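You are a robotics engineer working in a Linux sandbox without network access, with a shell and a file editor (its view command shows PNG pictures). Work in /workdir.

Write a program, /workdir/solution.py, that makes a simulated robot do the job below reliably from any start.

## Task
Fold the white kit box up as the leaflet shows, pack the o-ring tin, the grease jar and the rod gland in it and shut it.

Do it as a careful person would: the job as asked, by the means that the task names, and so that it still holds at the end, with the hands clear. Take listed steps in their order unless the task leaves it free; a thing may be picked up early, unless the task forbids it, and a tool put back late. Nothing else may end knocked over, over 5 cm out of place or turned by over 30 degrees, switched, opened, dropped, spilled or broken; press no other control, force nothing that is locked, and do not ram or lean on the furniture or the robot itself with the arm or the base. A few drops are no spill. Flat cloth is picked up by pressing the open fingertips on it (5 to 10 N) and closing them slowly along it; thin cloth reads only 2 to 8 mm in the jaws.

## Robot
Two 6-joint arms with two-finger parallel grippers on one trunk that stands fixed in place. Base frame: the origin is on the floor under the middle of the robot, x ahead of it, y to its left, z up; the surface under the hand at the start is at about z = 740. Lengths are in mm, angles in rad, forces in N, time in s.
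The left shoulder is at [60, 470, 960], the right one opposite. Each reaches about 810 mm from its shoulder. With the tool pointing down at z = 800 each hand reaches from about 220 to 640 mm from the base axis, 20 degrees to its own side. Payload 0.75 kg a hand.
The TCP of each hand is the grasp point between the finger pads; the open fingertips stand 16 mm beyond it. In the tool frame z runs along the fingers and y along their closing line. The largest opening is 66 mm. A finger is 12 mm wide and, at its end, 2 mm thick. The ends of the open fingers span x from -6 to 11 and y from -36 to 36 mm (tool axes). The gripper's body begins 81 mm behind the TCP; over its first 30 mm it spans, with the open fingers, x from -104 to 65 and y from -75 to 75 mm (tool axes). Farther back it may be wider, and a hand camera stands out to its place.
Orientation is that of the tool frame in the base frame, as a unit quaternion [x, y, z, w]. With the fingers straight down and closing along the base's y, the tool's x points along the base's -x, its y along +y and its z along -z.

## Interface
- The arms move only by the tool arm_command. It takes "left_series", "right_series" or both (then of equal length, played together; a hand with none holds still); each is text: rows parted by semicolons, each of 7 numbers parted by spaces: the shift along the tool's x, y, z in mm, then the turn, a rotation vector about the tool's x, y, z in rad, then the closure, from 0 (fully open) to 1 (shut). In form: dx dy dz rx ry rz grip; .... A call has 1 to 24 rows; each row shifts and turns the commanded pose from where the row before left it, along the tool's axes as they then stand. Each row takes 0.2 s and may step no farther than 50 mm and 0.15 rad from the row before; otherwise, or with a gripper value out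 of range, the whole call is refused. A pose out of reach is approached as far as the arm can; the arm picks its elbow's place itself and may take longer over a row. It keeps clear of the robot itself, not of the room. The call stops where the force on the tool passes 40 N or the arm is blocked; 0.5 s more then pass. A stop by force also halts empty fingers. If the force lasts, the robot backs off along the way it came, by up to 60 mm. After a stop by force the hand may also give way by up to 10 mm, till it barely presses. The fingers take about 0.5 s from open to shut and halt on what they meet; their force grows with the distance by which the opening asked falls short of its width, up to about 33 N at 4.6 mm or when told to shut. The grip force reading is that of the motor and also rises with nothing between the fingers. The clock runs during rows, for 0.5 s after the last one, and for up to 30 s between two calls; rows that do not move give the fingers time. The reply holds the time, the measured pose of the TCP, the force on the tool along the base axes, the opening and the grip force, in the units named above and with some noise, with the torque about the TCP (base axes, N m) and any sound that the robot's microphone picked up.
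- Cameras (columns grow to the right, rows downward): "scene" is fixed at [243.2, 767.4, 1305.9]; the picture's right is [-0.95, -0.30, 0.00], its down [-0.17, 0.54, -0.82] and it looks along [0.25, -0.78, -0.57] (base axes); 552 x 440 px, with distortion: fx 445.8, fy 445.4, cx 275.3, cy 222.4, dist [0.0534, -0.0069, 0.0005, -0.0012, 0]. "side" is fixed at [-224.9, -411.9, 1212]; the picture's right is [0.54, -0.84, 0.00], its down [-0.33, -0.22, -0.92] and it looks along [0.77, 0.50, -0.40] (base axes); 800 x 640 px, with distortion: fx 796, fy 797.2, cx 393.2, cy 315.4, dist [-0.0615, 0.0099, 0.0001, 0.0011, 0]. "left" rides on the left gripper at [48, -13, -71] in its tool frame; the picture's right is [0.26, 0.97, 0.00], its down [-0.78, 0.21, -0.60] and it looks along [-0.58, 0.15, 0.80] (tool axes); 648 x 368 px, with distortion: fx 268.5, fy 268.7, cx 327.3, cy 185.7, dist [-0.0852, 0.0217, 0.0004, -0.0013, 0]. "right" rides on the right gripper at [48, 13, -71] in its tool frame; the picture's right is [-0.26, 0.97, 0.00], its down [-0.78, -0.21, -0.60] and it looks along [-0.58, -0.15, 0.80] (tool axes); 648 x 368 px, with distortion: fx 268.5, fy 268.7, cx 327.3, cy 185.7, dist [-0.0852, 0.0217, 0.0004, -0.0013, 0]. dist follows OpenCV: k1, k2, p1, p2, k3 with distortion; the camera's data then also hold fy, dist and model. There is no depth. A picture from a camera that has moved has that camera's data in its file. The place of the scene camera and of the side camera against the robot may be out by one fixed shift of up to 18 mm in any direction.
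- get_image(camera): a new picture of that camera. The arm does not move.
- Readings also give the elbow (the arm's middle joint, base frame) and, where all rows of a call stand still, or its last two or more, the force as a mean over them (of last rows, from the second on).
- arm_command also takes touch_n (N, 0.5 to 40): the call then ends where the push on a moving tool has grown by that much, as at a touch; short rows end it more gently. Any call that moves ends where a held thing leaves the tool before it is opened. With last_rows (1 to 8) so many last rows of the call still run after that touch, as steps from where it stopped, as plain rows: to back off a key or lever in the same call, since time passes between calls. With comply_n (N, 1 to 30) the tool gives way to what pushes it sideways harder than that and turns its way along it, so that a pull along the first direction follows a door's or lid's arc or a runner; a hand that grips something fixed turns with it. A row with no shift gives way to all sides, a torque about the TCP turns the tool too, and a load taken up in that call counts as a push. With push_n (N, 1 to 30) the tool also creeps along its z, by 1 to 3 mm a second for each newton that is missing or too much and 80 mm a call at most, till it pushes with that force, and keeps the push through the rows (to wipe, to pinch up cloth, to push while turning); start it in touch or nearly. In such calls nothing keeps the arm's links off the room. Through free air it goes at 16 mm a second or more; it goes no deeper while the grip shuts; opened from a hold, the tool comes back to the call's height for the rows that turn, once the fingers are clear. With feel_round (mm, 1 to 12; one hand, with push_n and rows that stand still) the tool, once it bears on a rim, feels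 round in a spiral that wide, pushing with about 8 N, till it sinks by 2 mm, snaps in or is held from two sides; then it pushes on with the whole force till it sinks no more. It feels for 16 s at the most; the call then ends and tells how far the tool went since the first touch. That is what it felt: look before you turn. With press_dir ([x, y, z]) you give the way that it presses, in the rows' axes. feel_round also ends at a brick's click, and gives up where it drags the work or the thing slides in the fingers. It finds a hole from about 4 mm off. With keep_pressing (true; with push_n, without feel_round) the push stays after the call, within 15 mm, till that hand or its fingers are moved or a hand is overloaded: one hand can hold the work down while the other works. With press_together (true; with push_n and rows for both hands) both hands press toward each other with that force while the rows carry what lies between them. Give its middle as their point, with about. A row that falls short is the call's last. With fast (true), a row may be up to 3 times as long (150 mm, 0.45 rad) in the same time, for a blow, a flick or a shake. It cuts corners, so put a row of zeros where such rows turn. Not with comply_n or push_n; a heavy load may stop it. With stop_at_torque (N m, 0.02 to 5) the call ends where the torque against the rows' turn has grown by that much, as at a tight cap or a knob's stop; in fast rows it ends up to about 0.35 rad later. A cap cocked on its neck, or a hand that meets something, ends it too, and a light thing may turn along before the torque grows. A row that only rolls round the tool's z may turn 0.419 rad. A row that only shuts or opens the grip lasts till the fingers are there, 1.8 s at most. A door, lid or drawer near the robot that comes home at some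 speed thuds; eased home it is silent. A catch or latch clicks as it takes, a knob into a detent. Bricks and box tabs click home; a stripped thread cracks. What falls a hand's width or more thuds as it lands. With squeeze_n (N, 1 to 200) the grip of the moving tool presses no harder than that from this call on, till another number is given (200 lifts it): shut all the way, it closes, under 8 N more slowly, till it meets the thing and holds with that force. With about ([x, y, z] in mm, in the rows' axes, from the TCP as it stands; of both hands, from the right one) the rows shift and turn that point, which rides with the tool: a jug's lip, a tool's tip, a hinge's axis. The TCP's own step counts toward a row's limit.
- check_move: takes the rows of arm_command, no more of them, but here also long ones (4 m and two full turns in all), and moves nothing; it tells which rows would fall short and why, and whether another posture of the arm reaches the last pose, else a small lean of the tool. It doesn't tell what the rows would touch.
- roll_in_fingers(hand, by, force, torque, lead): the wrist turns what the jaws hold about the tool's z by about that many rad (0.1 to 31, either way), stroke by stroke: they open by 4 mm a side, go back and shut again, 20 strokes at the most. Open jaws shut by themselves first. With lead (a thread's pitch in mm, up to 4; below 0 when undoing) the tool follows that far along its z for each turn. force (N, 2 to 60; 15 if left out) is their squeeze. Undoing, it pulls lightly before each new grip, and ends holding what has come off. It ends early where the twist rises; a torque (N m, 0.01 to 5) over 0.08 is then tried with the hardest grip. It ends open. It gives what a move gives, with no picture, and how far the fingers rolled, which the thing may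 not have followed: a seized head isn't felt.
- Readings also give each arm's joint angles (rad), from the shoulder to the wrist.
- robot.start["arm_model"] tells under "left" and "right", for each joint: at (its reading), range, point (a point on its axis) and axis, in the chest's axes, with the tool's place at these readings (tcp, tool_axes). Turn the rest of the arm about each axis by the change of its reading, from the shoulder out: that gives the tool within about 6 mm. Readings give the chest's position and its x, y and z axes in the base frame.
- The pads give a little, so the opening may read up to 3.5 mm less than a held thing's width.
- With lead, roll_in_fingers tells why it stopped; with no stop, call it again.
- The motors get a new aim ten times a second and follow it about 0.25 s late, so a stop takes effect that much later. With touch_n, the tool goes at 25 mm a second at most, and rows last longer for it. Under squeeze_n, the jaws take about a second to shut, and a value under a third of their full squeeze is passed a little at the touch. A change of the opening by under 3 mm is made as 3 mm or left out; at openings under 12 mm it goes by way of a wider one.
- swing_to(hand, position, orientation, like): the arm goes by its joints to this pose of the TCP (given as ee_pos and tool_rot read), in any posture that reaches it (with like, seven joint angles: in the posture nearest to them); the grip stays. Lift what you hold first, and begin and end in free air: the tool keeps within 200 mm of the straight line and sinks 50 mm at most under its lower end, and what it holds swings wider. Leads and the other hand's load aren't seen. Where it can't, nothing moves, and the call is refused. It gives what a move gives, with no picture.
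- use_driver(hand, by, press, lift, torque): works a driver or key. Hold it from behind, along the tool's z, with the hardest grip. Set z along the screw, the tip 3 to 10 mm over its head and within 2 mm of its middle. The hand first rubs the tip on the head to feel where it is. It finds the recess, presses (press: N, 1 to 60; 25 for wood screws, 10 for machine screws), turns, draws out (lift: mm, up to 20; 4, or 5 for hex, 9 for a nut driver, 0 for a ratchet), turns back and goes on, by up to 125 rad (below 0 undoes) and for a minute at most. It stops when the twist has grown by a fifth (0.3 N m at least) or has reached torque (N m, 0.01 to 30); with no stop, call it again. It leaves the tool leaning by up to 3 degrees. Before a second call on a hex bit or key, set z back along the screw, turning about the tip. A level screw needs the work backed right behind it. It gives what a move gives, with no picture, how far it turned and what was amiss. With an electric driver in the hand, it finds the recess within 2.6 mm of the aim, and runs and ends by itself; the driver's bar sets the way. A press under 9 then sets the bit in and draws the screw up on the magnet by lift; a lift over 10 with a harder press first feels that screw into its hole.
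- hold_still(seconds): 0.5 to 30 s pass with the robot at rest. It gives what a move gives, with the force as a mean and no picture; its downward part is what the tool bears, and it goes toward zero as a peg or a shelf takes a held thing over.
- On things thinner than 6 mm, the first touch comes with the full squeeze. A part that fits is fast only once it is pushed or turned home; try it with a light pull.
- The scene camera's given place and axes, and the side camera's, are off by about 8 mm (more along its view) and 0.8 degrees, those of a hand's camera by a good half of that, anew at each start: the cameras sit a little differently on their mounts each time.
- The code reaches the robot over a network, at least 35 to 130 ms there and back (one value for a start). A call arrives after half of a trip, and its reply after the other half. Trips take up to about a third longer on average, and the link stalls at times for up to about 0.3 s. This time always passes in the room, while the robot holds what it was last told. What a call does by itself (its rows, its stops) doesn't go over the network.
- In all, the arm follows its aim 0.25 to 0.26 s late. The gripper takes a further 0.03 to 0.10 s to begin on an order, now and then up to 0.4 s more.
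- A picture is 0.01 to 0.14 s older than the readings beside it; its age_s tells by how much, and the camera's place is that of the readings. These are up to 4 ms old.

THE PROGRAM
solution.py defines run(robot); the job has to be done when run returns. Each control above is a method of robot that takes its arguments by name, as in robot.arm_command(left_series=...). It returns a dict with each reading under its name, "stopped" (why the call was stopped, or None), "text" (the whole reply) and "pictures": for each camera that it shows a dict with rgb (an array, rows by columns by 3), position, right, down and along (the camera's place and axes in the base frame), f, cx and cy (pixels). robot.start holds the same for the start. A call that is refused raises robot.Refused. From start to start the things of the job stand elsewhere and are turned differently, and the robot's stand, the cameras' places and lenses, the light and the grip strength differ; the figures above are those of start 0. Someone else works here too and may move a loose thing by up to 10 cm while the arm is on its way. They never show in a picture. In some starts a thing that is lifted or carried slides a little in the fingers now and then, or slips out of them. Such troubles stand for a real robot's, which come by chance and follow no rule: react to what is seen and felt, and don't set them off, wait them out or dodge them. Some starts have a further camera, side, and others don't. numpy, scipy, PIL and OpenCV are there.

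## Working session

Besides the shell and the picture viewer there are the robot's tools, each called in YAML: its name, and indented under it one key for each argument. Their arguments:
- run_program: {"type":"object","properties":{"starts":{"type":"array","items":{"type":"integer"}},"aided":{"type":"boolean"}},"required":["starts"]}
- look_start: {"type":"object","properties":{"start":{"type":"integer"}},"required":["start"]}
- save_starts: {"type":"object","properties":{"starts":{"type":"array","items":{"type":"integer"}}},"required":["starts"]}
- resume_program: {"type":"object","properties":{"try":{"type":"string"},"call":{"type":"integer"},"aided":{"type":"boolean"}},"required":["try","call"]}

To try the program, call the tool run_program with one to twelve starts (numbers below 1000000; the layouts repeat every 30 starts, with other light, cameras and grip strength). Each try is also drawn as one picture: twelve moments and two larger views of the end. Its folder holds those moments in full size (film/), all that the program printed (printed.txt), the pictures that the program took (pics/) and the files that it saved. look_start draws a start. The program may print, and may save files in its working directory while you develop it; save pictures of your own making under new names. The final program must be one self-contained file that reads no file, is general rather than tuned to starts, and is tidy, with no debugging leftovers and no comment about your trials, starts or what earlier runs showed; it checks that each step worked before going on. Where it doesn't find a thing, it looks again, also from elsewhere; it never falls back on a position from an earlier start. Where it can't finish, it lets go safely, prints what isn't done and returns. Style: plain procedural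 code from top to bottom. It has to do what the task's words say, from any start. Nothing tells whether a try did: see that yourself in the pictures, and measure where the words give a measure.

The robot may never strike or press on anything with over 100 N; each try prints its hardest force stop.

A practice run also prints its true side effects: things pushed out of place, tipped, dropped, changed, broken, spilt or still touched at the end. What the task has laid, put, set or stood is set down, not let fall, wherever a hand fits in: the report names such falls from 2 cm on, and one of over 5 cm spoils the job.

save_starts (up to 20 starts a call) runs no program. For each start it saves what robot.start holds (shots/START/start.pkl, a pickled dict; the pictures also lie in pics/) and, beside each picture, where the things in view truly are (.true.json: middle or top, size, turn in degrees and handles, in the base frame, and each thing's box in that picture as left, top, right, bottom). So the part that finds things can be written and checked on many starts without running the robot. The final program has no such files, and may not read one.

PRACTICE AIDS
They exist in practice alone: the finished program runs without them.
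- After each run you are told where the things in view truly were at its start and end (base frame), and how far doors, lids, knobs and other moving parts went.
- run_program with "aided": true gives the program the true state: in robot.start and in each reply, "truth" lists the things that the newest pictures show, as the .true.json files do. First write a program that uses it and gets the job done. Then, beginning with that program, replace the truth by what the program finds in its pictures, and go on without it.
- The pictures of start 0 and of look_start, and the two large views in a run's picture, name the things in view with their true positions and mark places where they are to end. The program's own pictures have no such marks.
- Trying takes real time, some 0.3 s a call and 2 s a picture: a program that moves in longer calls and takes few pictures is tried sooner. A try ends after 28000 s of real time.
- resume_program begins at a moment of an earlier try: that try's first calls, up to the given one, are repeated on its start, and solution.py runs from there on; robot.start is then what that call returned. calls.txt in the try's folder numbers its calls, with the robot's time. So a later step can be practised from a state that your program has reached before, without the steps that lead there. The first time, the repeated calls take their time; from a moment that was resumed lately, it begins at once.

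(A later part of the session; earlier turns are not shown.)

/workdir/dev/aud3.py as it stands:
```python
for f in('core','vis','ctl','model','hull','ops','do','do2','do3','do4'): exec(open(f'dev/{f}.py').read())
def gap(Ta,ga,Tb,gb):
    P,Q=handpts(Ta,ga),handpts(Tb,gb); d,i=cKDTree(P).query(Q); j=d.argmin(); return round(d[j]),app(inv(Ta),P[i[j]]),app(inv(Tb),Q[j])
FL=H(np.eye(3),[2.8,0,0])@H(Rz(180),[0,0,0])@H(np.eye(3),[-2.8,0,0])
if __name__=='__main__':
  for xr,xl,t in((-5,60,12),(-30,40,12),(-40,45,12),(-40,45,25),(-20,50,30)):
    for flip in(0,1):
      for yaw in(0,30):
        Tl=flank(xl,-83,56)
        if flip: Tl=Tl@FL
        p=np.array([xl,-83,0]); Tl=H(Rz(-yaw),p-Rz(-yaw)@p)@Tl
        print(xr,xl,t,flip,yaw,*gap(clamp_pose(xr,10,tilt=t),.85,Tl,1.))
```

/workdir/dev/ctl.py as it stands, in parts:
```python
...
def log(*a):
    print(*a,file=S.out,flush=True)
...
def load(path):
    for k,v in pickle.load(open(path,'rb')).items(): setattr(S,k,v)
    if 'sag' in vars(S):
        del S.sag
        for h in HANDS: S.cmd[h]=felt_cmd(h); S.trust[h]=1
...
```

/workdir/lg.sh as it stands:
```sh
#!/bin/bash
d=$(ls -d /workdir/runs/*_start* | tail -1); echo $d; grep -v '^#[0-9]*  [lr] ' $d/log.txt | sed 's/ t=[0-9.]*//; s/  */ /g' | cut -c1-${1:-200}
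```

View /workdir/runs/048_start26/film.png

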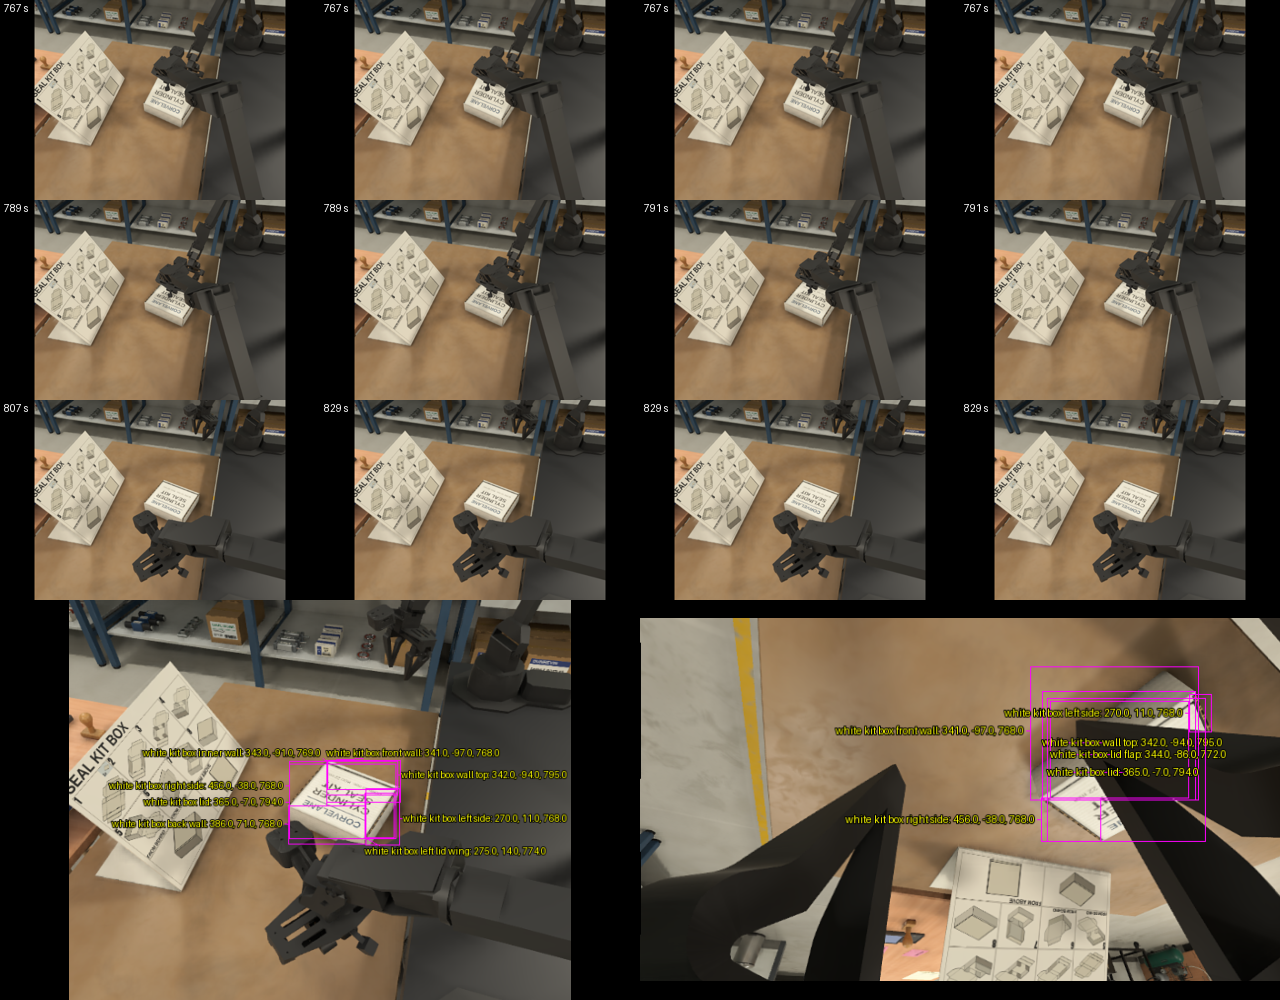

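```bash
cd /workdir; grep -c heard runs/048_start26/log.txt; cat dev/view.py | head -30; cat dev/mont.py; python3 - <<'EOF'
import pickle,glob
for d in sorted(glob.glob('runs/*/log.pkl')):
    try: L=pickle.load(open(d,'rb')); print(d,len(L),end='; ')
    except Exception as e: print(d,'x',end='; ')
EOF
du -sh runs; df -h /workdir | tail -1
```

```text
0
exec(open('dev/aud3.py').read().split("if __name__")[0])
B=H(Rz(3),[338,25,740]); f=Flap((0,-86.6),(0,-1),(1,0),12,112,0)
R=f.ori(0); Tr=H(R,np.array([0,-83,5])-R@[2.8,0,16.07])
K=cKDTree(np.vstack([handpts(B@Tr,.5),handpts(B@Tr,.9)]))
ang={n:90 for n in PANELS if 'side' in n or 'ear' in n or n in('front wall','wall top','inner wall')}
KB=cKDTree(boxpts(B,ang)); tg=app(B,[55,-79,3]); rng=np.random.default_rng(1)
lo=np.array([-20,-70,15,-60,-70,-180]);hi=np.array([70,60,70,60,20,180])
def sc(v):
    T=B@H(Ry(v[3])@Rx(v[4])@Rz(v[5])@DOWN,v[:3]); q,d=ik('left',T)
    if d>560 or abs(q[5])>2.9 or abs(q[3])>2: return -999,None
    C=T@mount0('left'); p=app(inv(C),tg); u=p[:2]/p[2]; P=handpts(T,0)[::2]
    c=[K.query(P,distance_upper_bound=50)[0].min(),KB.query(P,distance_upper_bound=50)[0].min()]
    ray=app(inv(B),C[:3,3])-[55,-79,3]; el=np.degrees(np.arctan2(ray[2],ray[1]))
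    return -np.linalg.norm(p)-8*max(0,16-c[0])-8*max(0,10-c[1])-300*max(0,abs(u[0])-.3)-300*max(0,abs(u[1]+.25)-.25)-2*max(0,el-45)-(p[2]<0)*999,(c,p,u,el,d)
b=(-1e9,None,None)
for i in range(5000):
    v=rng.uniform(lo,hi) if i<2500 else np.clip(b[1]+rng.normal(size=6)*(hi-lo)*.02,lo,hi); s,info=sc(v)
    if s>b[0]: b=(s,v,info)
print(b)
import cv2,numpy as np,sys,glob
def mont(ims,cols,w=None,labels=None):
    w=w or ims[0].shape[1]; out=[]
    for i,im in enumerate(ims):
        im=cv2.resize(im,(w,int(im.shape[0]*w/im.shape[1])),interpolation=cv2.INTER_AREA if w<im.shape[1] else cv2.INTER_CUBIC)
        if labels: cv2.putText(im,str(labels[i]),(4,16),0,0.55,(0,0,255),2)
        out.append(im)
    h=max(i.shape[0] for i in out); out=[np.pad(i,((0,h-i.shape[0]),(0,0),(0,0))) for i in out]
    while len(out)%cols: out.append(out[0]*0)
    return np.vstack([np.hstack(out[i:i+cols]) for i in range(0,len(out),cols)])
if __name__=='__main__':
    fs=sys.argv[3:]
    cv2.imwrite('/workdir/v/m.png',mont([cv2.imread(f) for f in fs],int(sys.argv[1]),int(sys.argv[2]),[f.split('/')[-1][:-4] for f in fs]))
runs/004_start11/log.pkl 36; runs/005_start0/log.pkl 26; runs/005_start12/log.pkl 26; runs/005_start26/log.pkl 26; runs/005_start7/log.pkl 26; runs/006_start14/log.pkl 33; runs/007_start14/log.pkl 18; runs/008_start26/log.pkl 16; runs/009_start26/log.pkl 8; runs/010_start26/log.pkl 30; runs/011_start26/log.pkl 15; runs/012_start26/log.pkl 21; runs/013_start26/log.pkl 30; runs/014_start26/log.pkl 14; runs/015_start26/log.pkl 2; runs/017_start26/log.pkl 12; runs/018_start26/log.pkl 16; runs/019_start26/log.pkl 11; runs/020_start26/log.pkl 32; runs/021_start26/log.pkl 17; runs/022_start26/log.pkl 18; runs/023_start26/log.pkl 18; runs/024_start26/log.pkl 18; runs/025_start26/log.pkl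 7; runs/026_start26/log.pkl 28; runs/027_start26/log.pkl 49; runs/028_start26/log.pkl 8; runs/029_start26/log.pkl 15; runs/030_start26/log.pkl 11; runs/031_start26/log.pkl 26; runs/032_start26/log.pkl 14; runs/033_start26/log.pkl 33; runs/034_start26/log.pkl 7; runs/035_start26/log.pkl 13; runs/036_start26/log.pkl 23; runs/037_start26/log.pkl 6; runs/038_start26/log.pkl 15; runs/039_start26/log.pkl 20; runs/040_start26/log.pkl 12; runs/041_start26/log.pkl 18; runs/042_start26/log.pkl 35; runs/043_start26/log.pkl 28; runs/044_start26/log.pkl 20; runs/045_start26/log.pkl 62; runs/046_start26/log.pkl 41; runs/047_start26/log.pkl 16; runs/048_start26/log.pkl 23; 1.7G	runs
/dev/vda        252G  3.3G   78G   5% /
```

```bash
cd /workdir; python3 - <<'EOF'
import pickle,json,glob,numpy as np
np.set_printoptions(precision=0,suppress=True,linewidth=200)
for s in range(30):
    st=pickle.load(open(f'shots/{s}/start.pkl','rb')); P=st['pictures']
    th={}
    for f in glob.glob(f'shots/{s}/pics/*.true.json'):
        for t in json.load(open(f))['things']: th[t['name']]=t
    b=th['white kit box']
    it=' '.join('%d,%d'%tuple(th[n]['centre'][:2]) if n in th else '-' for n in('o-ring tin','grease jar','rod gland'))
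    print(s,np.array(P['scene']['position']),int(P['scene']['f']),np.array(P['side']['position']),int(P['side']['f']),'box',np.array(b['centre']),b['yaw'],int(b['size'][0]),it,'L',np.array(st['left_ee_pos']),'R',np.array(st['right_ee_pos']))
EOF
```

```text
0 [ 243.  767. 1306.] 445 [-225. -412. 1212.] 796 box [455.  49. 741.] 8.0 193 486,-245 586,-260 350,-176 L [ 346.   80. 1040.] R [ 370. -307.  979.]
1 [-414. -440. 1720.] 585 [ 241.  880. 1136.] 718 box [406.  84. 741.] -5.0 193 422,-319 303,-162 499,-224 L [344.  80. 968.] R [ 325. -263. 1061.]
2 [1056.  182. 1400.] 538 [ 126.   -7. 1729.] 707 box [327.  68. 741.] -17.0 193 379,-245 431,-143 525,-182 L [349.  60. 986.] R [ 352. -225. 1015.]
3 [ 228.  710. 1480.] 424 [  78. -610. 1183.] 803 box [405.  93. 741.] 8.0 193 538,-180 359,-160 637,-136 L [ 284.   59. 1067.] R [ 356. -220. 1017.]
4 [-249. -796. 2128.] 585 [  80.  880. 1050.] 795 box [440.  98. 741.] -15.0 193 427,-229 596,-105 567,-279 L [ 328.  133. 1000.] R [ 345. -238. 1068.]
5 [ 284.  775. 1413.] 488 [ 179. -797. 1230.] 771 box [413.  46. 741.] -23.0 193 331,-240 575,-118 534,-320 L [349.  58. 973.] R [ 432. -306. 1021.]
6 [-180. -403. 1336.] 568 [  57. 1259. 1307.] 803 box [455. 185. 741.] 11.0 193 289,-164 384,-243 501,-144 L [ 325.  143. 1026.] R [ 380. -173.  983.]
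7 [ 208.  763. 1382.] 432 [ 296. -677. 1151.] 755 box [401. 111. 741.] -1.0 193 496,-212 422,-141 587,-193 L [ 274.   97. 1075.] R [ 326. -138. 1019.]
8 [-187. 1220. 2035.] 585 [ 223. -813. 1156.] 707 box [415. 178. 741.] -48.0 193 472,-109 559,-280 349,-245 L [340. 100. 981.] R [ 346. -236. 1066.]
9 [ 185.  721. 1421.] 414 [  65. 1209. 1094.] 803 box [426.  88. 741.] 15.0 193 428,-270 597,-193 559,-109 L [ 287.   42. 1073.] R [ 361. -210. 1058.]
10 [ 128.  810. 1439.] 510 [-159. 1555. 1528.] 803 box [455. 169. 741.] -21.0 193 439,-183 534,-103 518,-231 L [ 322.  150. 1051.] R [ 326. -139.  990.]
11 [-276.  633. 1697.] 585 [ 282.  819. 1175.] 751 box [411.  10. 741.] 0.0 193 415,-220 394,-332 535,-248 L [ 290.   10. 1035.] R [ 307. -326. 1066.]
12 [  49. -377. 1632.] 409 [ 204.  861. 1183.] 795 box [435.  21. 741.] -9.0 193 310,-276 302,-192 549,-233 L [344.  82. 968.] R [ 336. -248. 1051.]
13 [-618.  876. 1898.] 585 [   96. -1085.  1381.] 803 box [418.  53. 741.] -11.0 193 311,-264 469,-228 547,-319 L [354.  14. 972.] R [ 383. -308. 1044.]
14 [ 144. -701. 1864.] 585 [ 175. -758. 1122.] 804 box [394. 176. 741.] 2.0 193 342,-240 422,-163 517,-145 L [381. 173. 966.] R [ 414. -231. 1013.]
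15 [ 756.  577. 1518.] 445 [  -18. -1123.  1255.] 803 box [351. 105. 741.] 29.0 193 443,-368 341,-176 437,-235 L [350.  48. 989.] R [ 346. -291.  988.]
16 [1042. -166. 1588.] 463 [ 375. -826. 1052.] 803 box [473.  92. 741.] -23.0 193 523,-301 446,-186 531,-216 L [ 336.  112. 1028.] R [ 315. -162. 1067.]
17 [ 284.  749. 1468.] 503 [-118. -510. 1251.] 803 box [440. 103. 741.] -9.0 193 383,-241 565,-192 383,-149 L [340.  96. 974.] R [ 374. -188.  969.]
18 [1356.  -55. 1536.] 585 [ 683. -578. 1254.] 674 box [295. 168. 741.] 42.0 193 534,3 551,-161 391,-51 L [ 427.  296. 1006.] R [ 347.  -72. 1002.]
19 [  46. -379. 1631.] 515 [ 145. -799. 1157.] 728 box [392.  64. 741.] 39.0 193 542,-227 391,-253 615,-332 L [ 286.   50. 1061.] R [ 393. -294. 1074.]
20 [-160. -549. 2234.] 585 [ 185. 1343. 1253.] 803 box [432. 236. 741.] 22.0 193 363,-160 430,-70 556,-138 L [447. 257. 974.] R [ 388. -153.  967.]
21 [ 333.  778. 1460.] 469 [ 158. -795. 1197.] 803 box [454.  95. 741.] -18.0 193 531,-234 319,-153 395,-343 L [ 284.   59. 1053.] R [ 368. -199.  998.]
22 [  75. -368. 1610.] 462 [ 110. -719. 1098.] 642 box [351. 107. 741.] -10.0 193 263,-196 451,-121 594,-119 L [ 335.  114. 1000.] R [ 380. -174.  994.]
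23 [  39.  726. 1373.] 503 [ 261. -728. 1263.] 690 box [355. 124. 741.] 0.0 193 513,-308 343,-188 427,-140 L [ 278.   82. 1074.] R [ 369. -195.  979.]
24 [  81.  778. 1318.] 491 [ 324. -693. 1217.] 674 box [445.  60. 741.] -14.0 193 352,-178 617,-69 543,-188 L [ 347.   69. 1014.] R [ 378. -178.  974.]
25 [ 908.  413. 1538.] 391 [ 245. -687. 1203.] 614 box [457.  94. 741.] -10.0 193 354,-175 446,-170 527,-206 L [334. 119. 984.] R [ 339. -245. 1026.]
26 [ 212.  639. 1503.] 462 [  153. -1123.  1207.] 803 box [388.  42. 741.] -6.0 193 306,-241 536,-163 406,-210 L [350.  52. 984.] R [ 430. -336.  990.]
27 [ -77. 1162. 1504.] 585 [  39. -931. 1291.] 803 box [435. 185. 741.] 23.0 193 516,-78 343,-143 418,-72 L [ 318.  157. 1035.] R [ 390. -152.  979.]
28 [ 234. -936. 1516.] 585 [ 644.  959. 1133.] 690 box [376. 179. 741.] -16.0 193 583,-236 330,-132 436,-209 L [328. 132. 991.] R [ 388. -153.  975.]
29 [-163. -340. 1444.] 539 [ 330.  905. 1225.] 663 box [446. 116. 741.] 23.0 193 395,-137 577,-116 554,-314 L [345.  80. 977.] R [ 395. -234.  999.]
```

View /workdir/v/scenes0.png

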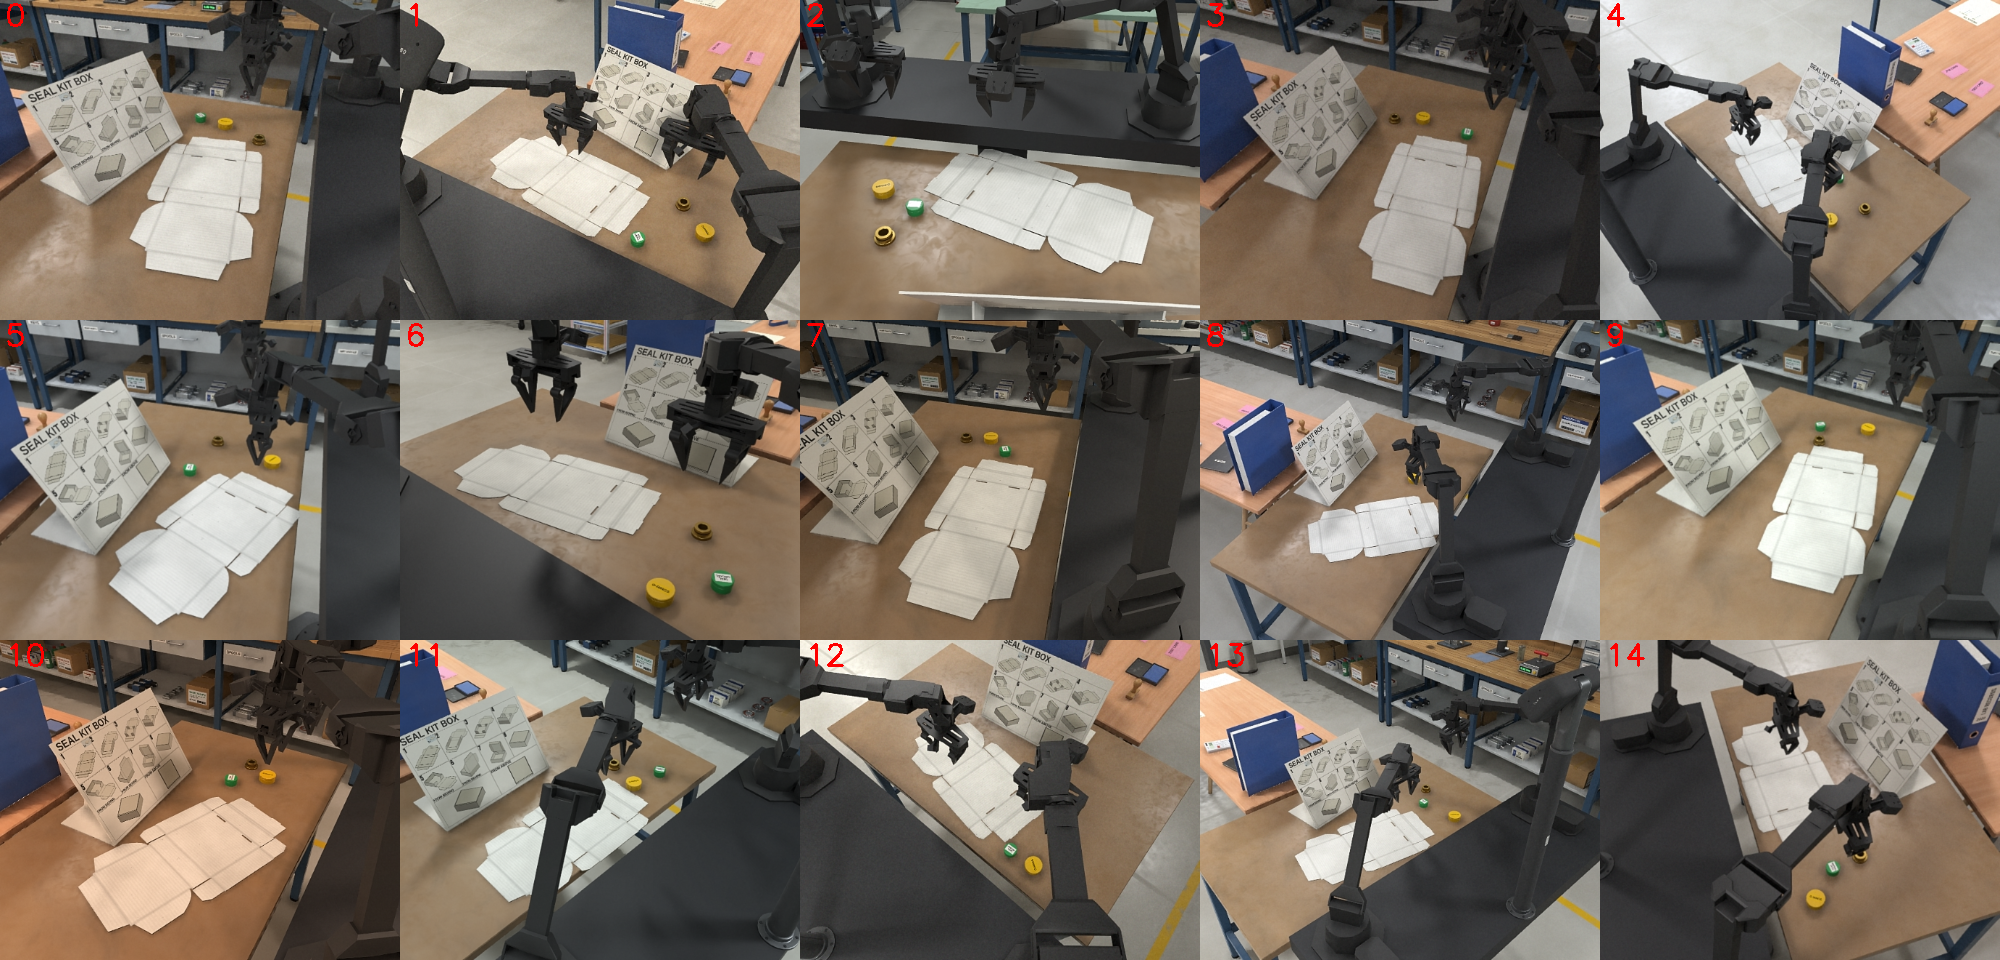

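```bash
cd /workdir; grep -h -A1 calib runs/008_start26/log.txt | grep -v '^#' | grep -v '^--' | cut -c1-200; python3 - <<'EOF'
import pickle,numpy as np
np.set_printoptions(precision=2,suppress=True,linewidth=200)
d=pickle.load(open('runs/008_start26/cal.pkl','rb')); sc=np.r_[np.tile([57.3]*9+[1]*3,2),57.3,1,1]
print(d['x']*sc); print(np.sqrt(np.diag(d['P']))*sc)
L=pickle.load(open('runs/005_start0/log.pkl','rb')); print([(l['cam'],l['tag']) for l in L][:30]); print(L[0].keys(), L[0]['pic'].keys()); print(L[0]['pic'].get('age_s'))
EOF
cat dev/lay.py; cat dev/t3.py dev/t4.py
```

```text
   calib left 270 270 z [-0.4  0.3  1.9  3.3 -1.8  1.7] chi 0.5
   calib left 151 151 z [-0.1  0.  -0.  -1.4 -1.5 -0.9] chi 0.9
   calib left 155 156 z [-0.  -0.3 -0.1  0.5 -1.8 -0.3] chi 2.9
   calib left 185 187 z [ 0.  -0.2 -0.  -0.   0.3 -0.1] chi 1.3
   calib left 131 131 z [ 0.1 -0.4 -0.2  0.4 -1.4  0.5] chi 7.0
   calib left 204 206 z [ 0.  -0.3  0.2  0.9 -1.  -0.3] chi 3.7
   calib left 258 258 z [ 0.3 -0.1 -0.1  0.9  0.8  0.6] chi 4.9
   calib right 407 407 z [ 0.6  0.8  0.3 -0.1  1.1  0.8] chi 0.2
   calib right 153 153 z [-0.1  0.1 -0.  -1.5 -0.6 -1. ] chi 1.2
   calib right 142 143 z [-0.2  0.7  0.1 -0.4  0.7  0.8] chi 3.9
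   calib right 300 302 z [-0.1  0.1  0.  -0.5 -0.1  0.1] chi 0.5
   calib right 240 240 z [-0.1  0.3  0.1  0.2 -0.7  1. ] chi 6.7
   calib right 247 247 z [-0.1 -0.1  0.1 -0.1 -0.6  0.6] chi 1.6
   calib right 246 246 z [-0.1  0.2  0.2 -0.3 -0.4 -0.6] chi 2.1
[  0.61  -0.39   0.42  -1.64   0.29  -0.41  -0.16  -0.11  -0.01   3.22  -1.12  -5.36  -0.59   0.06  -0.07   1.08   0.16  -0.97  -0.19  -0.09  -0.02  -2.23   1.71   0.78  -5.86 388.    42.  ]
[0.39 0.51 0.4  0.12 0.19 0.17 0.29 0.24 0.28 2.33 2.02 1.62 0.39 0.58 0.55 0.15 0.21 0.17 0.34 0.24 0.28 2.62 2.16 2.14 0.24 0.4  0.4 ]
[('left', ''), ('left', ''), ('left', ''), ('left', ''), ('left', ''), ('left', ''), ('left', ''), ('left', ''), ('left', ''), ('left', ''), ('left', ''), ('left', ''), ('left', ''), ('right', ''), ('right', ''), ('right', ''), ('right', ''), ('right', ''), ('right', ''), ('right', ''), ('right', ''), ('right', ''), ('right', ''), ('right', ''), ('right', ''), ('right', '')]
dict_keys(['tag', 'cam', 'pic', 'truth', 'cmd', 'read']) dict_keys(['position', 'right', 'down', 'along', 'f', 'cx', 'cy', 'fy', 'dist', 'model', 'age_s', 'rgb'])
0.079
import sys,pickle,json,glob
exec(open('dev/core.py').read()); exec(open('dev/vis.py').read())
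ims=[]
for s in range(30):
    th={}
    for f in glob.glob(f'shots/{s}/pics/*.true.json'):
        for t in json.load(open(f))['things']: th[t['name']]=t
    b=th['white kit box']; B=H(Rz(b['yaw']),[*b['centre'][:2],740])
    print(s,b['centre'][:2],b['yaw'],[(n[:3],th[n]['centre'][:2]) for n in('o-ring tin','grease jar','rod gland') if n in th],th.get('leaflet',{}).get('centre'),[n for n in th if 'kit box' not in n and n not in('o-ring tin','grease jar','rod gland')])
    st=pickle.load(open(f'shots/{s}/start.pkl','rb'))
    X,Y=np.meshgrid(np.arange(850,50,-2.5),np.arange(700,-500,-2.5),indexing='ij'); P=np.stack([X,Y,X*0+740],-1)
    out=np.zeros(X.shape+(3,),np.uint8)
    for cam in('side','scene'):
        c=st['pictures'][cam]; u=project(c,given(c),P).astype(np.float32); hh,ww=c['rgb'].shape[:2]
        ok=(u[...,0]>0)&(u[...,0]<ww-1)&(u[...,1]>0)&(u[...,1]<hh-1)&(app(inv(given(c)),P)[...,2]>50)
        im=cv2.remap(c['rgb'],u[...,0],u[...,1],cv2.INTER_LINEAR); out[ok]=im[ok]
    for x in range(100,851,100): out[int((850-x)/2.5),::4]=(0,255,255)
    for y in range(-400,700,100): out[::4,int((700-y)/2.5)]=(0,255,255) if y else (255,0,0)
    cv2.putText(out,str(s),(5,25),0,.8,(255,0,0),2); ims.append(out)
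for k in range(2):
    a=ims[k*16:k*16+16]; a+=[a[0]*0]*(16-len(a))
    cv2.imwrite(f'v/lay{k}.png',np.vstack([np.hstack(a[i*4:i*4+4]) for i in range(4)])[...,::-1])
import cv2,numpy as np
m=cv2.imread('v/top_raw.png')
def crop(x0,x1,y0,y1,k=4):
    c=m[int((170-x1)*3):int((170-x0)*3),int((360-y1)*3):int((360-y0)*3)]
    c=cv2.resize(c,None,fx=k,fy=k,interpolation=cv2.INTER_CUBIC)
    c=np.clip((c.astype(float)-90)*1.8,0,255).astype(np.uint8)
    for x in range(x0,x1+1,10):
        r=int((x1-x)*3*k+k/2); cv2.line(c,(0,r),(c.shape[1],r),(255,0,0),1); cv2.putText(c,str(x),(2,r-2),0,.45,(0,0,255),1)
    for y in range(y0,y1+1,10):
        r=int((y1-y)*3*k+k/2); cv2.line(c,(r,0),(r,c.shape[0]),(255,0,0),1); cv2.putText(c,str(y),(r+2,12),0,.45,(0,0,255),1)
    return c
cv2.imwrite('v/a.png',np.vstack([crop(20,160,-210,-70,2)[:,:840],crop(70,160,70,210,2)[:,:840]]))
cv2.imwrite('v/b.png',crop(60,150,260,350,3))
from fit0 import *
L=pickle.load(open('runs/004_start11/log.pkl','rb'))
o=[]
for h in('left','right'):
    A=np.array([e['pic']['rgb'] for e in L if e['cam']==h]); m=np.percentile(A,75,axis=0)
    m=(255*(m/255.)**0.5).astype(np.uint8)[:,:,::-1]
    o.append(cv2.resize(m[90:260,130:520],None,fx=4,fy=4,interpolation=cv2.INTER_CUBIC))
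cv2.imwrite('v/a.png',np.vstack(o))
np.set_printoptions(precision=2)
for e in L[:19]:
    c=e['pic'];h=e['cam'];p,R=pose(h,e['read']);Rc,pc=camT(c); print(h,R.T@(pc-p),Rot.from_matrix(R.T@Rc).as_euler('ZYX',degrees=True),c['age_s'],np.array(e['read'][h+'_joint angles']))
d=pickle.load(open('shots/1/start.pkl','rb'))
im=d['pictures']['side']['rgb'][:,:,::-1]
cv2.imwrite('v/b.png',(255*(im/255.)**0.6).astype(np.uint8))
```

View /workdir/v/lay1.png

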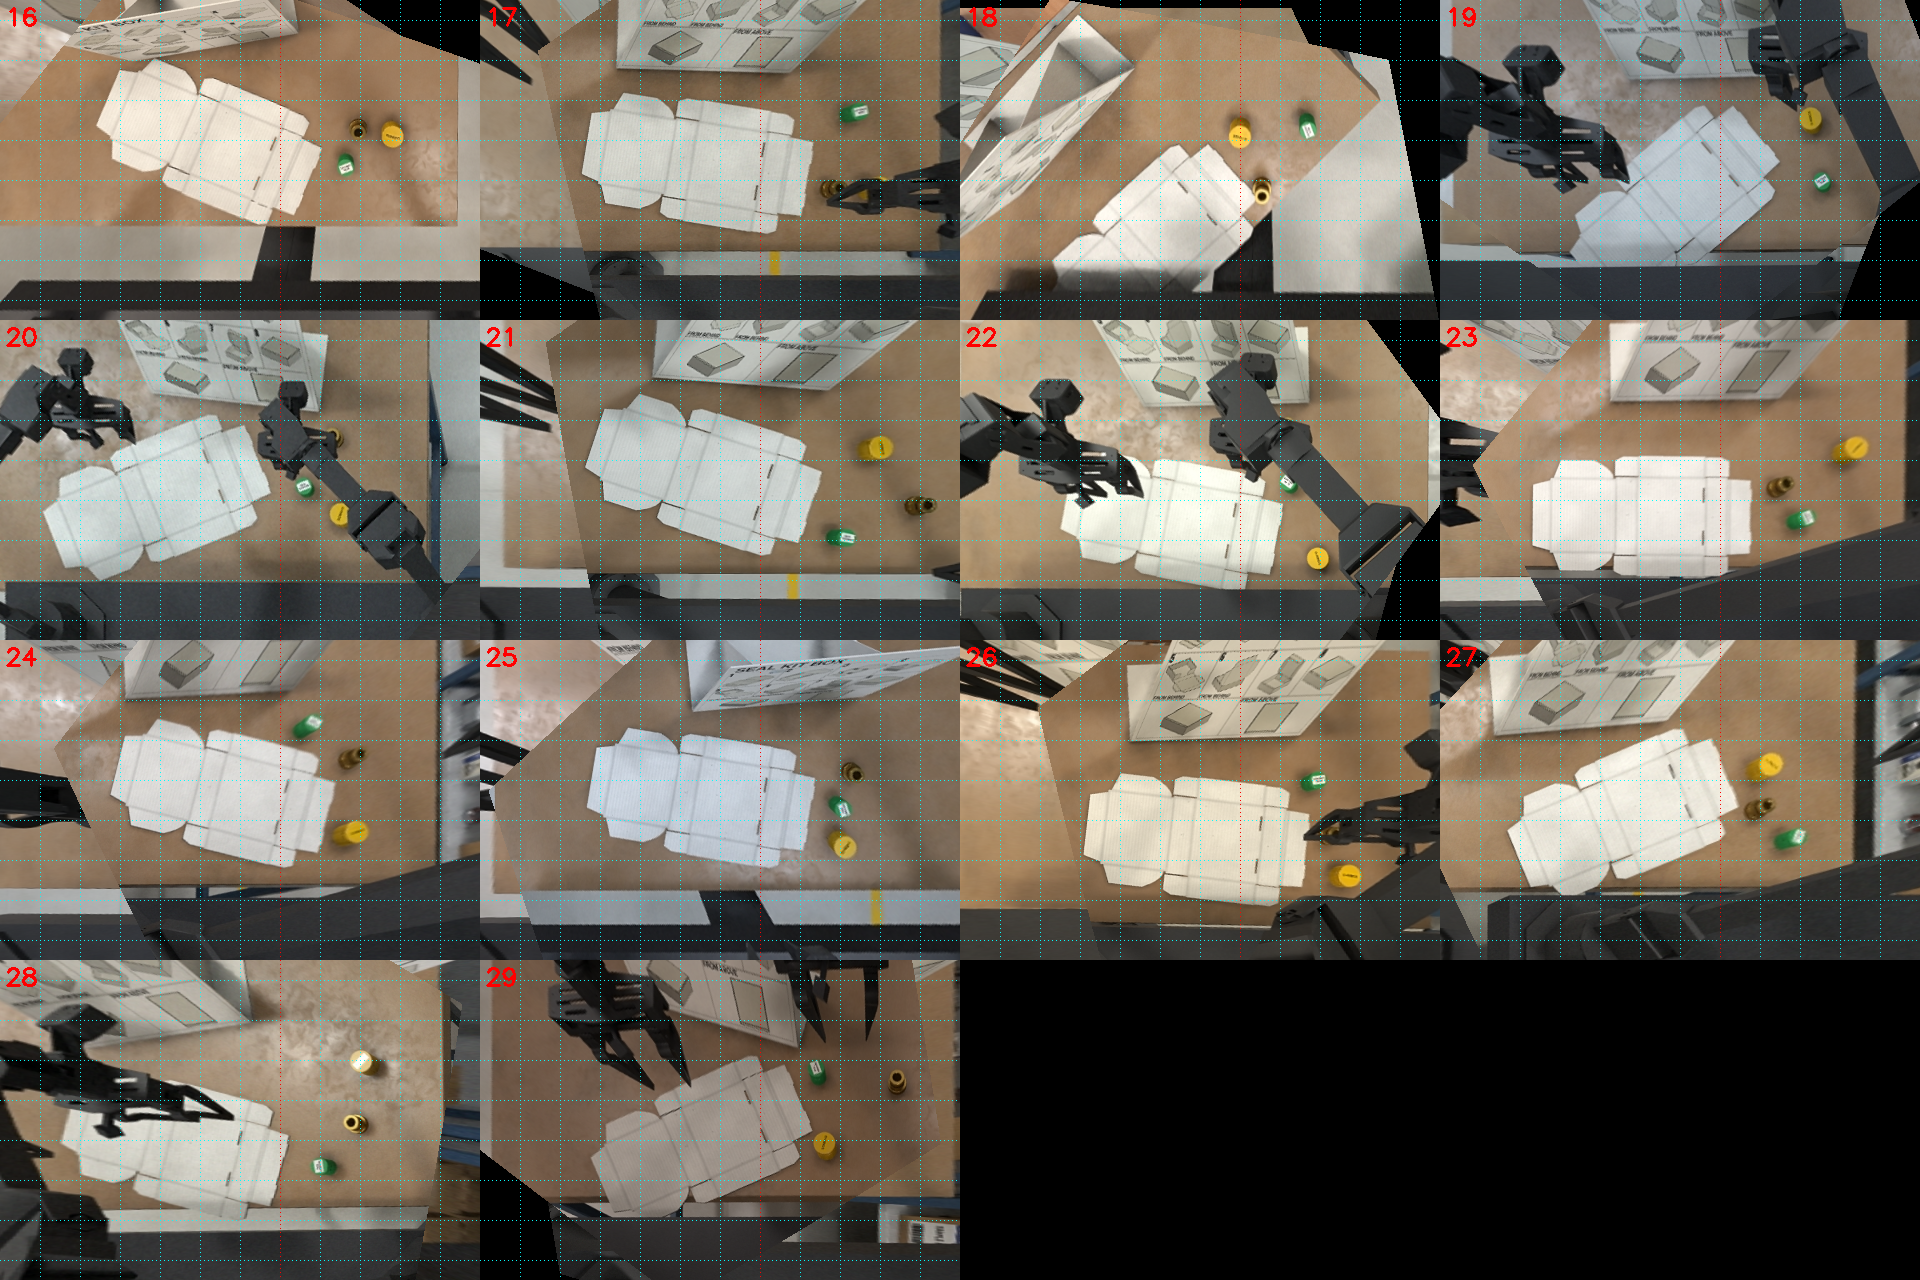

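```bash
cd /workdir; f(){ grep -E "$2" runs/$1_start26/log.txt | sed 's/ t=[0-9.]*//; s/  */ /g; s/\.0\([],]\)/\1/g' | cut -c1-${3:-190}; }; f 032 'picked|\*|\[' | grep -vE '^#' | head -24; echo; f 033 '\[[a-z ]*\] #|>>' | tail -20; echo; f 035 '\*|>>' 230; echo;  f 036 '\*|>>|saved' 200 | head -12; tail -25 runs/036_start26/solution.py | head -30
```

```text
 [] #37 [388, 42, 741] -6.0 0 
 [placed] #50 [430, 43, 742] -1.0 0 
 [lifted] #59 [431, 44, 741] -1.0 0 ls=42.7
 picked w 52.5 R 53.0 ang 43.3
 * held tip r -31.2 z 19.5 R 36.8 ang 148.0 flap 150.3 [431, 45, 741] -1.0 0
 [] #64 [431, 45, 741] -1.0 0 ls=150.3 lfe=-41 lbe=-41
 [creased] #71 [429, 47, 741] -1.0 0 ls=86.9 lfe=-18 lbe=-18
 [placed] #84 [355, 30, 742] 0.0 0 lfe=-18 lbe=-18
 [lifted] #93 [351, 29, 741] 1.0 0 rs=41.4 ls=86.4 lfe=-18 lbe=-18
 picked w 52.7 R 50.9 ang 45.7
 * held tip r -33.7 z 16.1 R 37.3 ang 154.4 flap 159.0 [350, 29, 741] 1.0 0
 [] #98 [350, 29, 741] 1.0 0 rs=159.0 rfe=-72 rbe=-68 ls=86.4 lfe=-18 lbe=-18
 [creased] #105 [350, 27, 742] 2.0 0 rfe=-37 lfe=-18 lbe=-18

 [ear] #142 [346, 23, 742] 2.0 0 rfe=-37 lfe=-18 lbe=89
 [held] #152 [345, 23, 742] 2.0 0 rs=87.7 rfe=156 rbe=89 lbe=89
 [ear] #160 [344, 25, 742] 2.0 0 rfe=89 lfe=-18 lbe=89
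 [held] #171 [344, 25, 743] 2.0 1 rbe=89 ls=87.1 lfe=157 lbe=89 bw=-4 l=3
 [ear] #179 [342, 27, 742] 2.0 0 rfe=89 lfe=89 lbe=89
 [tilted] #187 [338, 7, 794] 4.0 37 rs=88.5 rfe=89 rbe=89 ls=89.1 lfe=85 lbe=89 fw=37 bw=-2
 [tipped] #192 [338, 26, 741] 3.0 0 rfe=89 lfe=85 lbe=89 fw=16
 [stood] #201 [337, 27, 741] 3.0 0 rs=88.4 rfe=90 rbe=89 ls=86.4 lfe=90 lbe=89 fw=90
 [left] #204 [337, 27, 741] 3.0 0 rs=88.4 rfe=90 rbe=89 ls=86.4 lfe=90 lbe=89 fw=47
 [gripped] #206 [337, 27, 741] 3.0 0 rs=88.4 rfe=90 rbe=89 ls=86.4 lfe=90 lbe=89 fw=45
 [bent] #208 [337, 28, 741] 3.0 0 rs=88.4 rfe=90 rbe=89 ls=86.4 lfe=90 lbe=89 fw=66 wt=33 iw=13
 [held] #211 [337, 28, 741] 3.0 0 rs=88.4 rfe=90 rbe=89 ls=86.4 lfe=90 lbe=89 fw=26 wt=85 iw=10
 [broken] #214 [337, 28, 741] 3.0 0 rs=88.4 rfe=90 rbe=89 ls=86.4 lfe=90 lbe=89 fw=37 wt=48
 [over] #217 [337, 28, 741] 3.0 0 rs=88.7 rfe=91 rbe=89 ls=87.7 lfe=97 lbe=89 fw=90 wt=80 iw=6
 [down] #220 [337, 28, 741] 3.0 0 rs=90.1 rfe=90 rbe=89 ls=90.5 lfe=93 lbe=89 fw=90 wt=98 iw=23
 [low] #223 [337, 28, 741] 3.0 0 rs=90.1 rfe=90 rbe=89 ls=90.5 lfe=91 lbe=89 fw=90 wt=98 iw=59
 >> [] 22.9 23.2
 [shut] #228 [338, 29, 741] 3.0 0 rs=90.1 rfe=90 rbe=89 ls=90.4 lfe=90 lbe=89 fw=89 wt=96 iw=63
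 >> [] 27.8 2.8
 [open] #230 [338, 27, 741] 4.0 0 rs=90.1 rfe=90 rbe=89 ls=90.3 lfe=90 lbe=89 fw=89 wt=96 iw=59

 * lower [('fw', 88.6), ('wt', 96.4), ('iw', 55.0)] sum 240.0 [338, 26, 741] 0 33.8 1.9 [ 0.2 -73.4 4. ]
 >> ['stopped in row 3 (right hand): the held thing left the tool; the commanded pose is now the measured one']
 * 28 [('fw', 88.9), ('wt', 96.6), ('iw', 63.3)] sum 248.8 [338, 29, 741] 0 26.5 7.9 [ 0.9 -73.5 3.9]
 * 24 [('fw', 88.9), ('wt', 92.8), ('iw', 68.6)] sum 250.3 [340, 29, 749] 0 25.2 10.2 [ 2.3 -74. 11.4]
 * 20 [('fw', 88.8), ('wt', 82.9), ('iw', 83.3)] sum 255.0 [339, 29, 746] 2 21.3 8.1 [ 2. -75.5 12.1]
 * 16 [('fw', 89.0), ('wt', 76.8), ('iw', 92.7)] sum 258.5 [340, 29, 746] 3 17.9 12.9 [ 2.7 -77. 12.8]
 * 12.5 [('fw', 89.4), ('wt', 71.1), ('iw', 102.9)] sum 263.4 [341, 30, 746] 3 14.0 8.5 [ 3.2 -77.9 13.7]
 >> ['stopped in row 2 (right hand): the held thing left the tool; the commanded pose is now the measured one']
 * 9 [('fw', 89.6), ('wt', 79.2), ('iw', 99.9)] sum 268.7 [340, 31, 741] 0 12.0 0.0 [ 2.1 -80. 12.4]
 >> ['heard: click, click'] 8.3 26.5
 * shut [('fw', 89.7), ('wt', 80.4), ('iw', 100.0)] sum 270.1 [340, 31, 742] 0 8.3 26.5 [ 2.1 -80.1 12.3]
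 >> [] 8.6 16.4
 * open 6 [('fw', 89.7), ('wt', 80.4), ('iw', 100.0)] sum 270.1 [340, 31, 742] 0 8.6 16.4 [ 2. -80.2 12.2]
 >> [] 8.6 11.7
 * open 9 [('fw', 89.5), ('wt', 81.3), ('iw', 97.8)] sum 268.6 [340, 31, 742] 0 8.6 11.7 [ 2. -80.2 12.2]
 >> [] 13.0 0.2
 * open 12 [('fw', 89.5), ('wt', 81.5), ('iw', 97.7)] sum 268.7 [340, 31, 742] 0 13.0 0.2 [ 1.9 -80.3 12.1]
 >> [] 16.1 0.1
 * open 15 [('fw', 89.5), ('wt', 81.5), ('iw', 97.7)] sum 268.7 [340, 31, 742] 0 16.1 0.1 [ 1.9 -80.3 12.1]
 >> [] 19.0 0.2
 * open 18 [('fw', 89.5), ('wt', 81.5), ('iw', 97.7)] sum 268.7 [340, 31, 742] 0 19.0 0.2 [ 1.9 -80.3 12.1]

 >> [] 33.0 0.0
saved front at call 262
 >> [] 8.3 27.2
 >> ["left hand out of reach, approached as far as the arm can: row 12 (row 12: the arm can't take that pose from this posture; short by 6.0 mm and 0.035 rad)"]
 >> ["left hand out of reach, approached as far as the arm can: row 1 (row 1: the arm can't take that pose from this posture; short by 22.0 mm and 0.122 rad)"]
 >> [] 32.5 0.1
saved back at call 275
 >> [] 8.3 26.7
saved held at call 280
 >> ['stopped in row 10 (left hand): the force on the tool passed its limit at 40 N (the readings are from after the stop); the commanded pose is now the measured one']
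 >> ['stopped in row 7 (left hand): the force on the tool passed its limit at 40 N (the readings are from after the stop); the commanded pose is now the measured one']
 >> [] 0.0 19.1
TRAY={n:90 for n in PANELS if 'side' in n or 'ear' in n or n in('front wall','wall top','inner wall')}
def grip_wall(h,x,tilt):
    T=boxT()@wall_grip(x,18,tilt); approach(h,lifted(T,55),.4); move(h,T,step=14,tag='down'); jaws(h,1.)
def back_up(top=90):
    h='left'; grip_wall(h,-30,15)
    act(h,[(T,g,-1.5*UP) for T,g,F in tip_path(np.linspace(0,top,24))],'tip'); wait(3); look('tipped',('side','scene'))
    act(h,tip_path(np.linspace(top,0,22)),'back'); jaws(h,.5); move(h,lifted(goal(h),70)); see('back')
def back_off(T,d): return T@H(np.eye(3),[0,0,-d])
def bend(h,pose,end,rest):
    T=boxT()@pose(0); travel(h,back_off(T,60),.3); move(h,T,step=12,tag='in'); jaws(h,1.); look('gripped',('side',))
    act(h,[(pose(t),1.,Z3) for t in np.linspace(0,end,int(end/6))],'turn'); wait(4); look('held',('side','scene'))
    act(h,[(pose(t),1.,Z3) for t in np.linspace(end,rest,10)],'back'); jaws(h,.6); move(h,back_off(goal(h),90),step=20); look('bent',('side','scene'))
def run(robot):
    init(robot)
    try:
        load('/workdir/runs/035_start26/lower.pkl'); S.calls=252; resync(); jaws('right',.5)
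        move('left',lifted(goal('left'),80)); retreat('left'); retreat('right'); see('front'); look('',HANDS); save('front')
        back_up(); save('back')
        bw=S.truth['back wall']['now']; travel('left',H(ori(-90,30),[330,330,1020])); grip_wall('right',0,12); save('held')
        bend('left',lambda t:wing_pose(1,t,bw,1,20,37,272),152,86); save('wing1')
        bw=S.truth['back wall']['now']
        bend('left',lambda t:wing_pose(-1,t,bw,-1,15,37,272),152,86); save('wing2')
        bw=S.truth['back wall']['now']
        bend('left',lambda t:flap_pose(t,bw,-1),108,60); save('flap')
    finally: dump()
```

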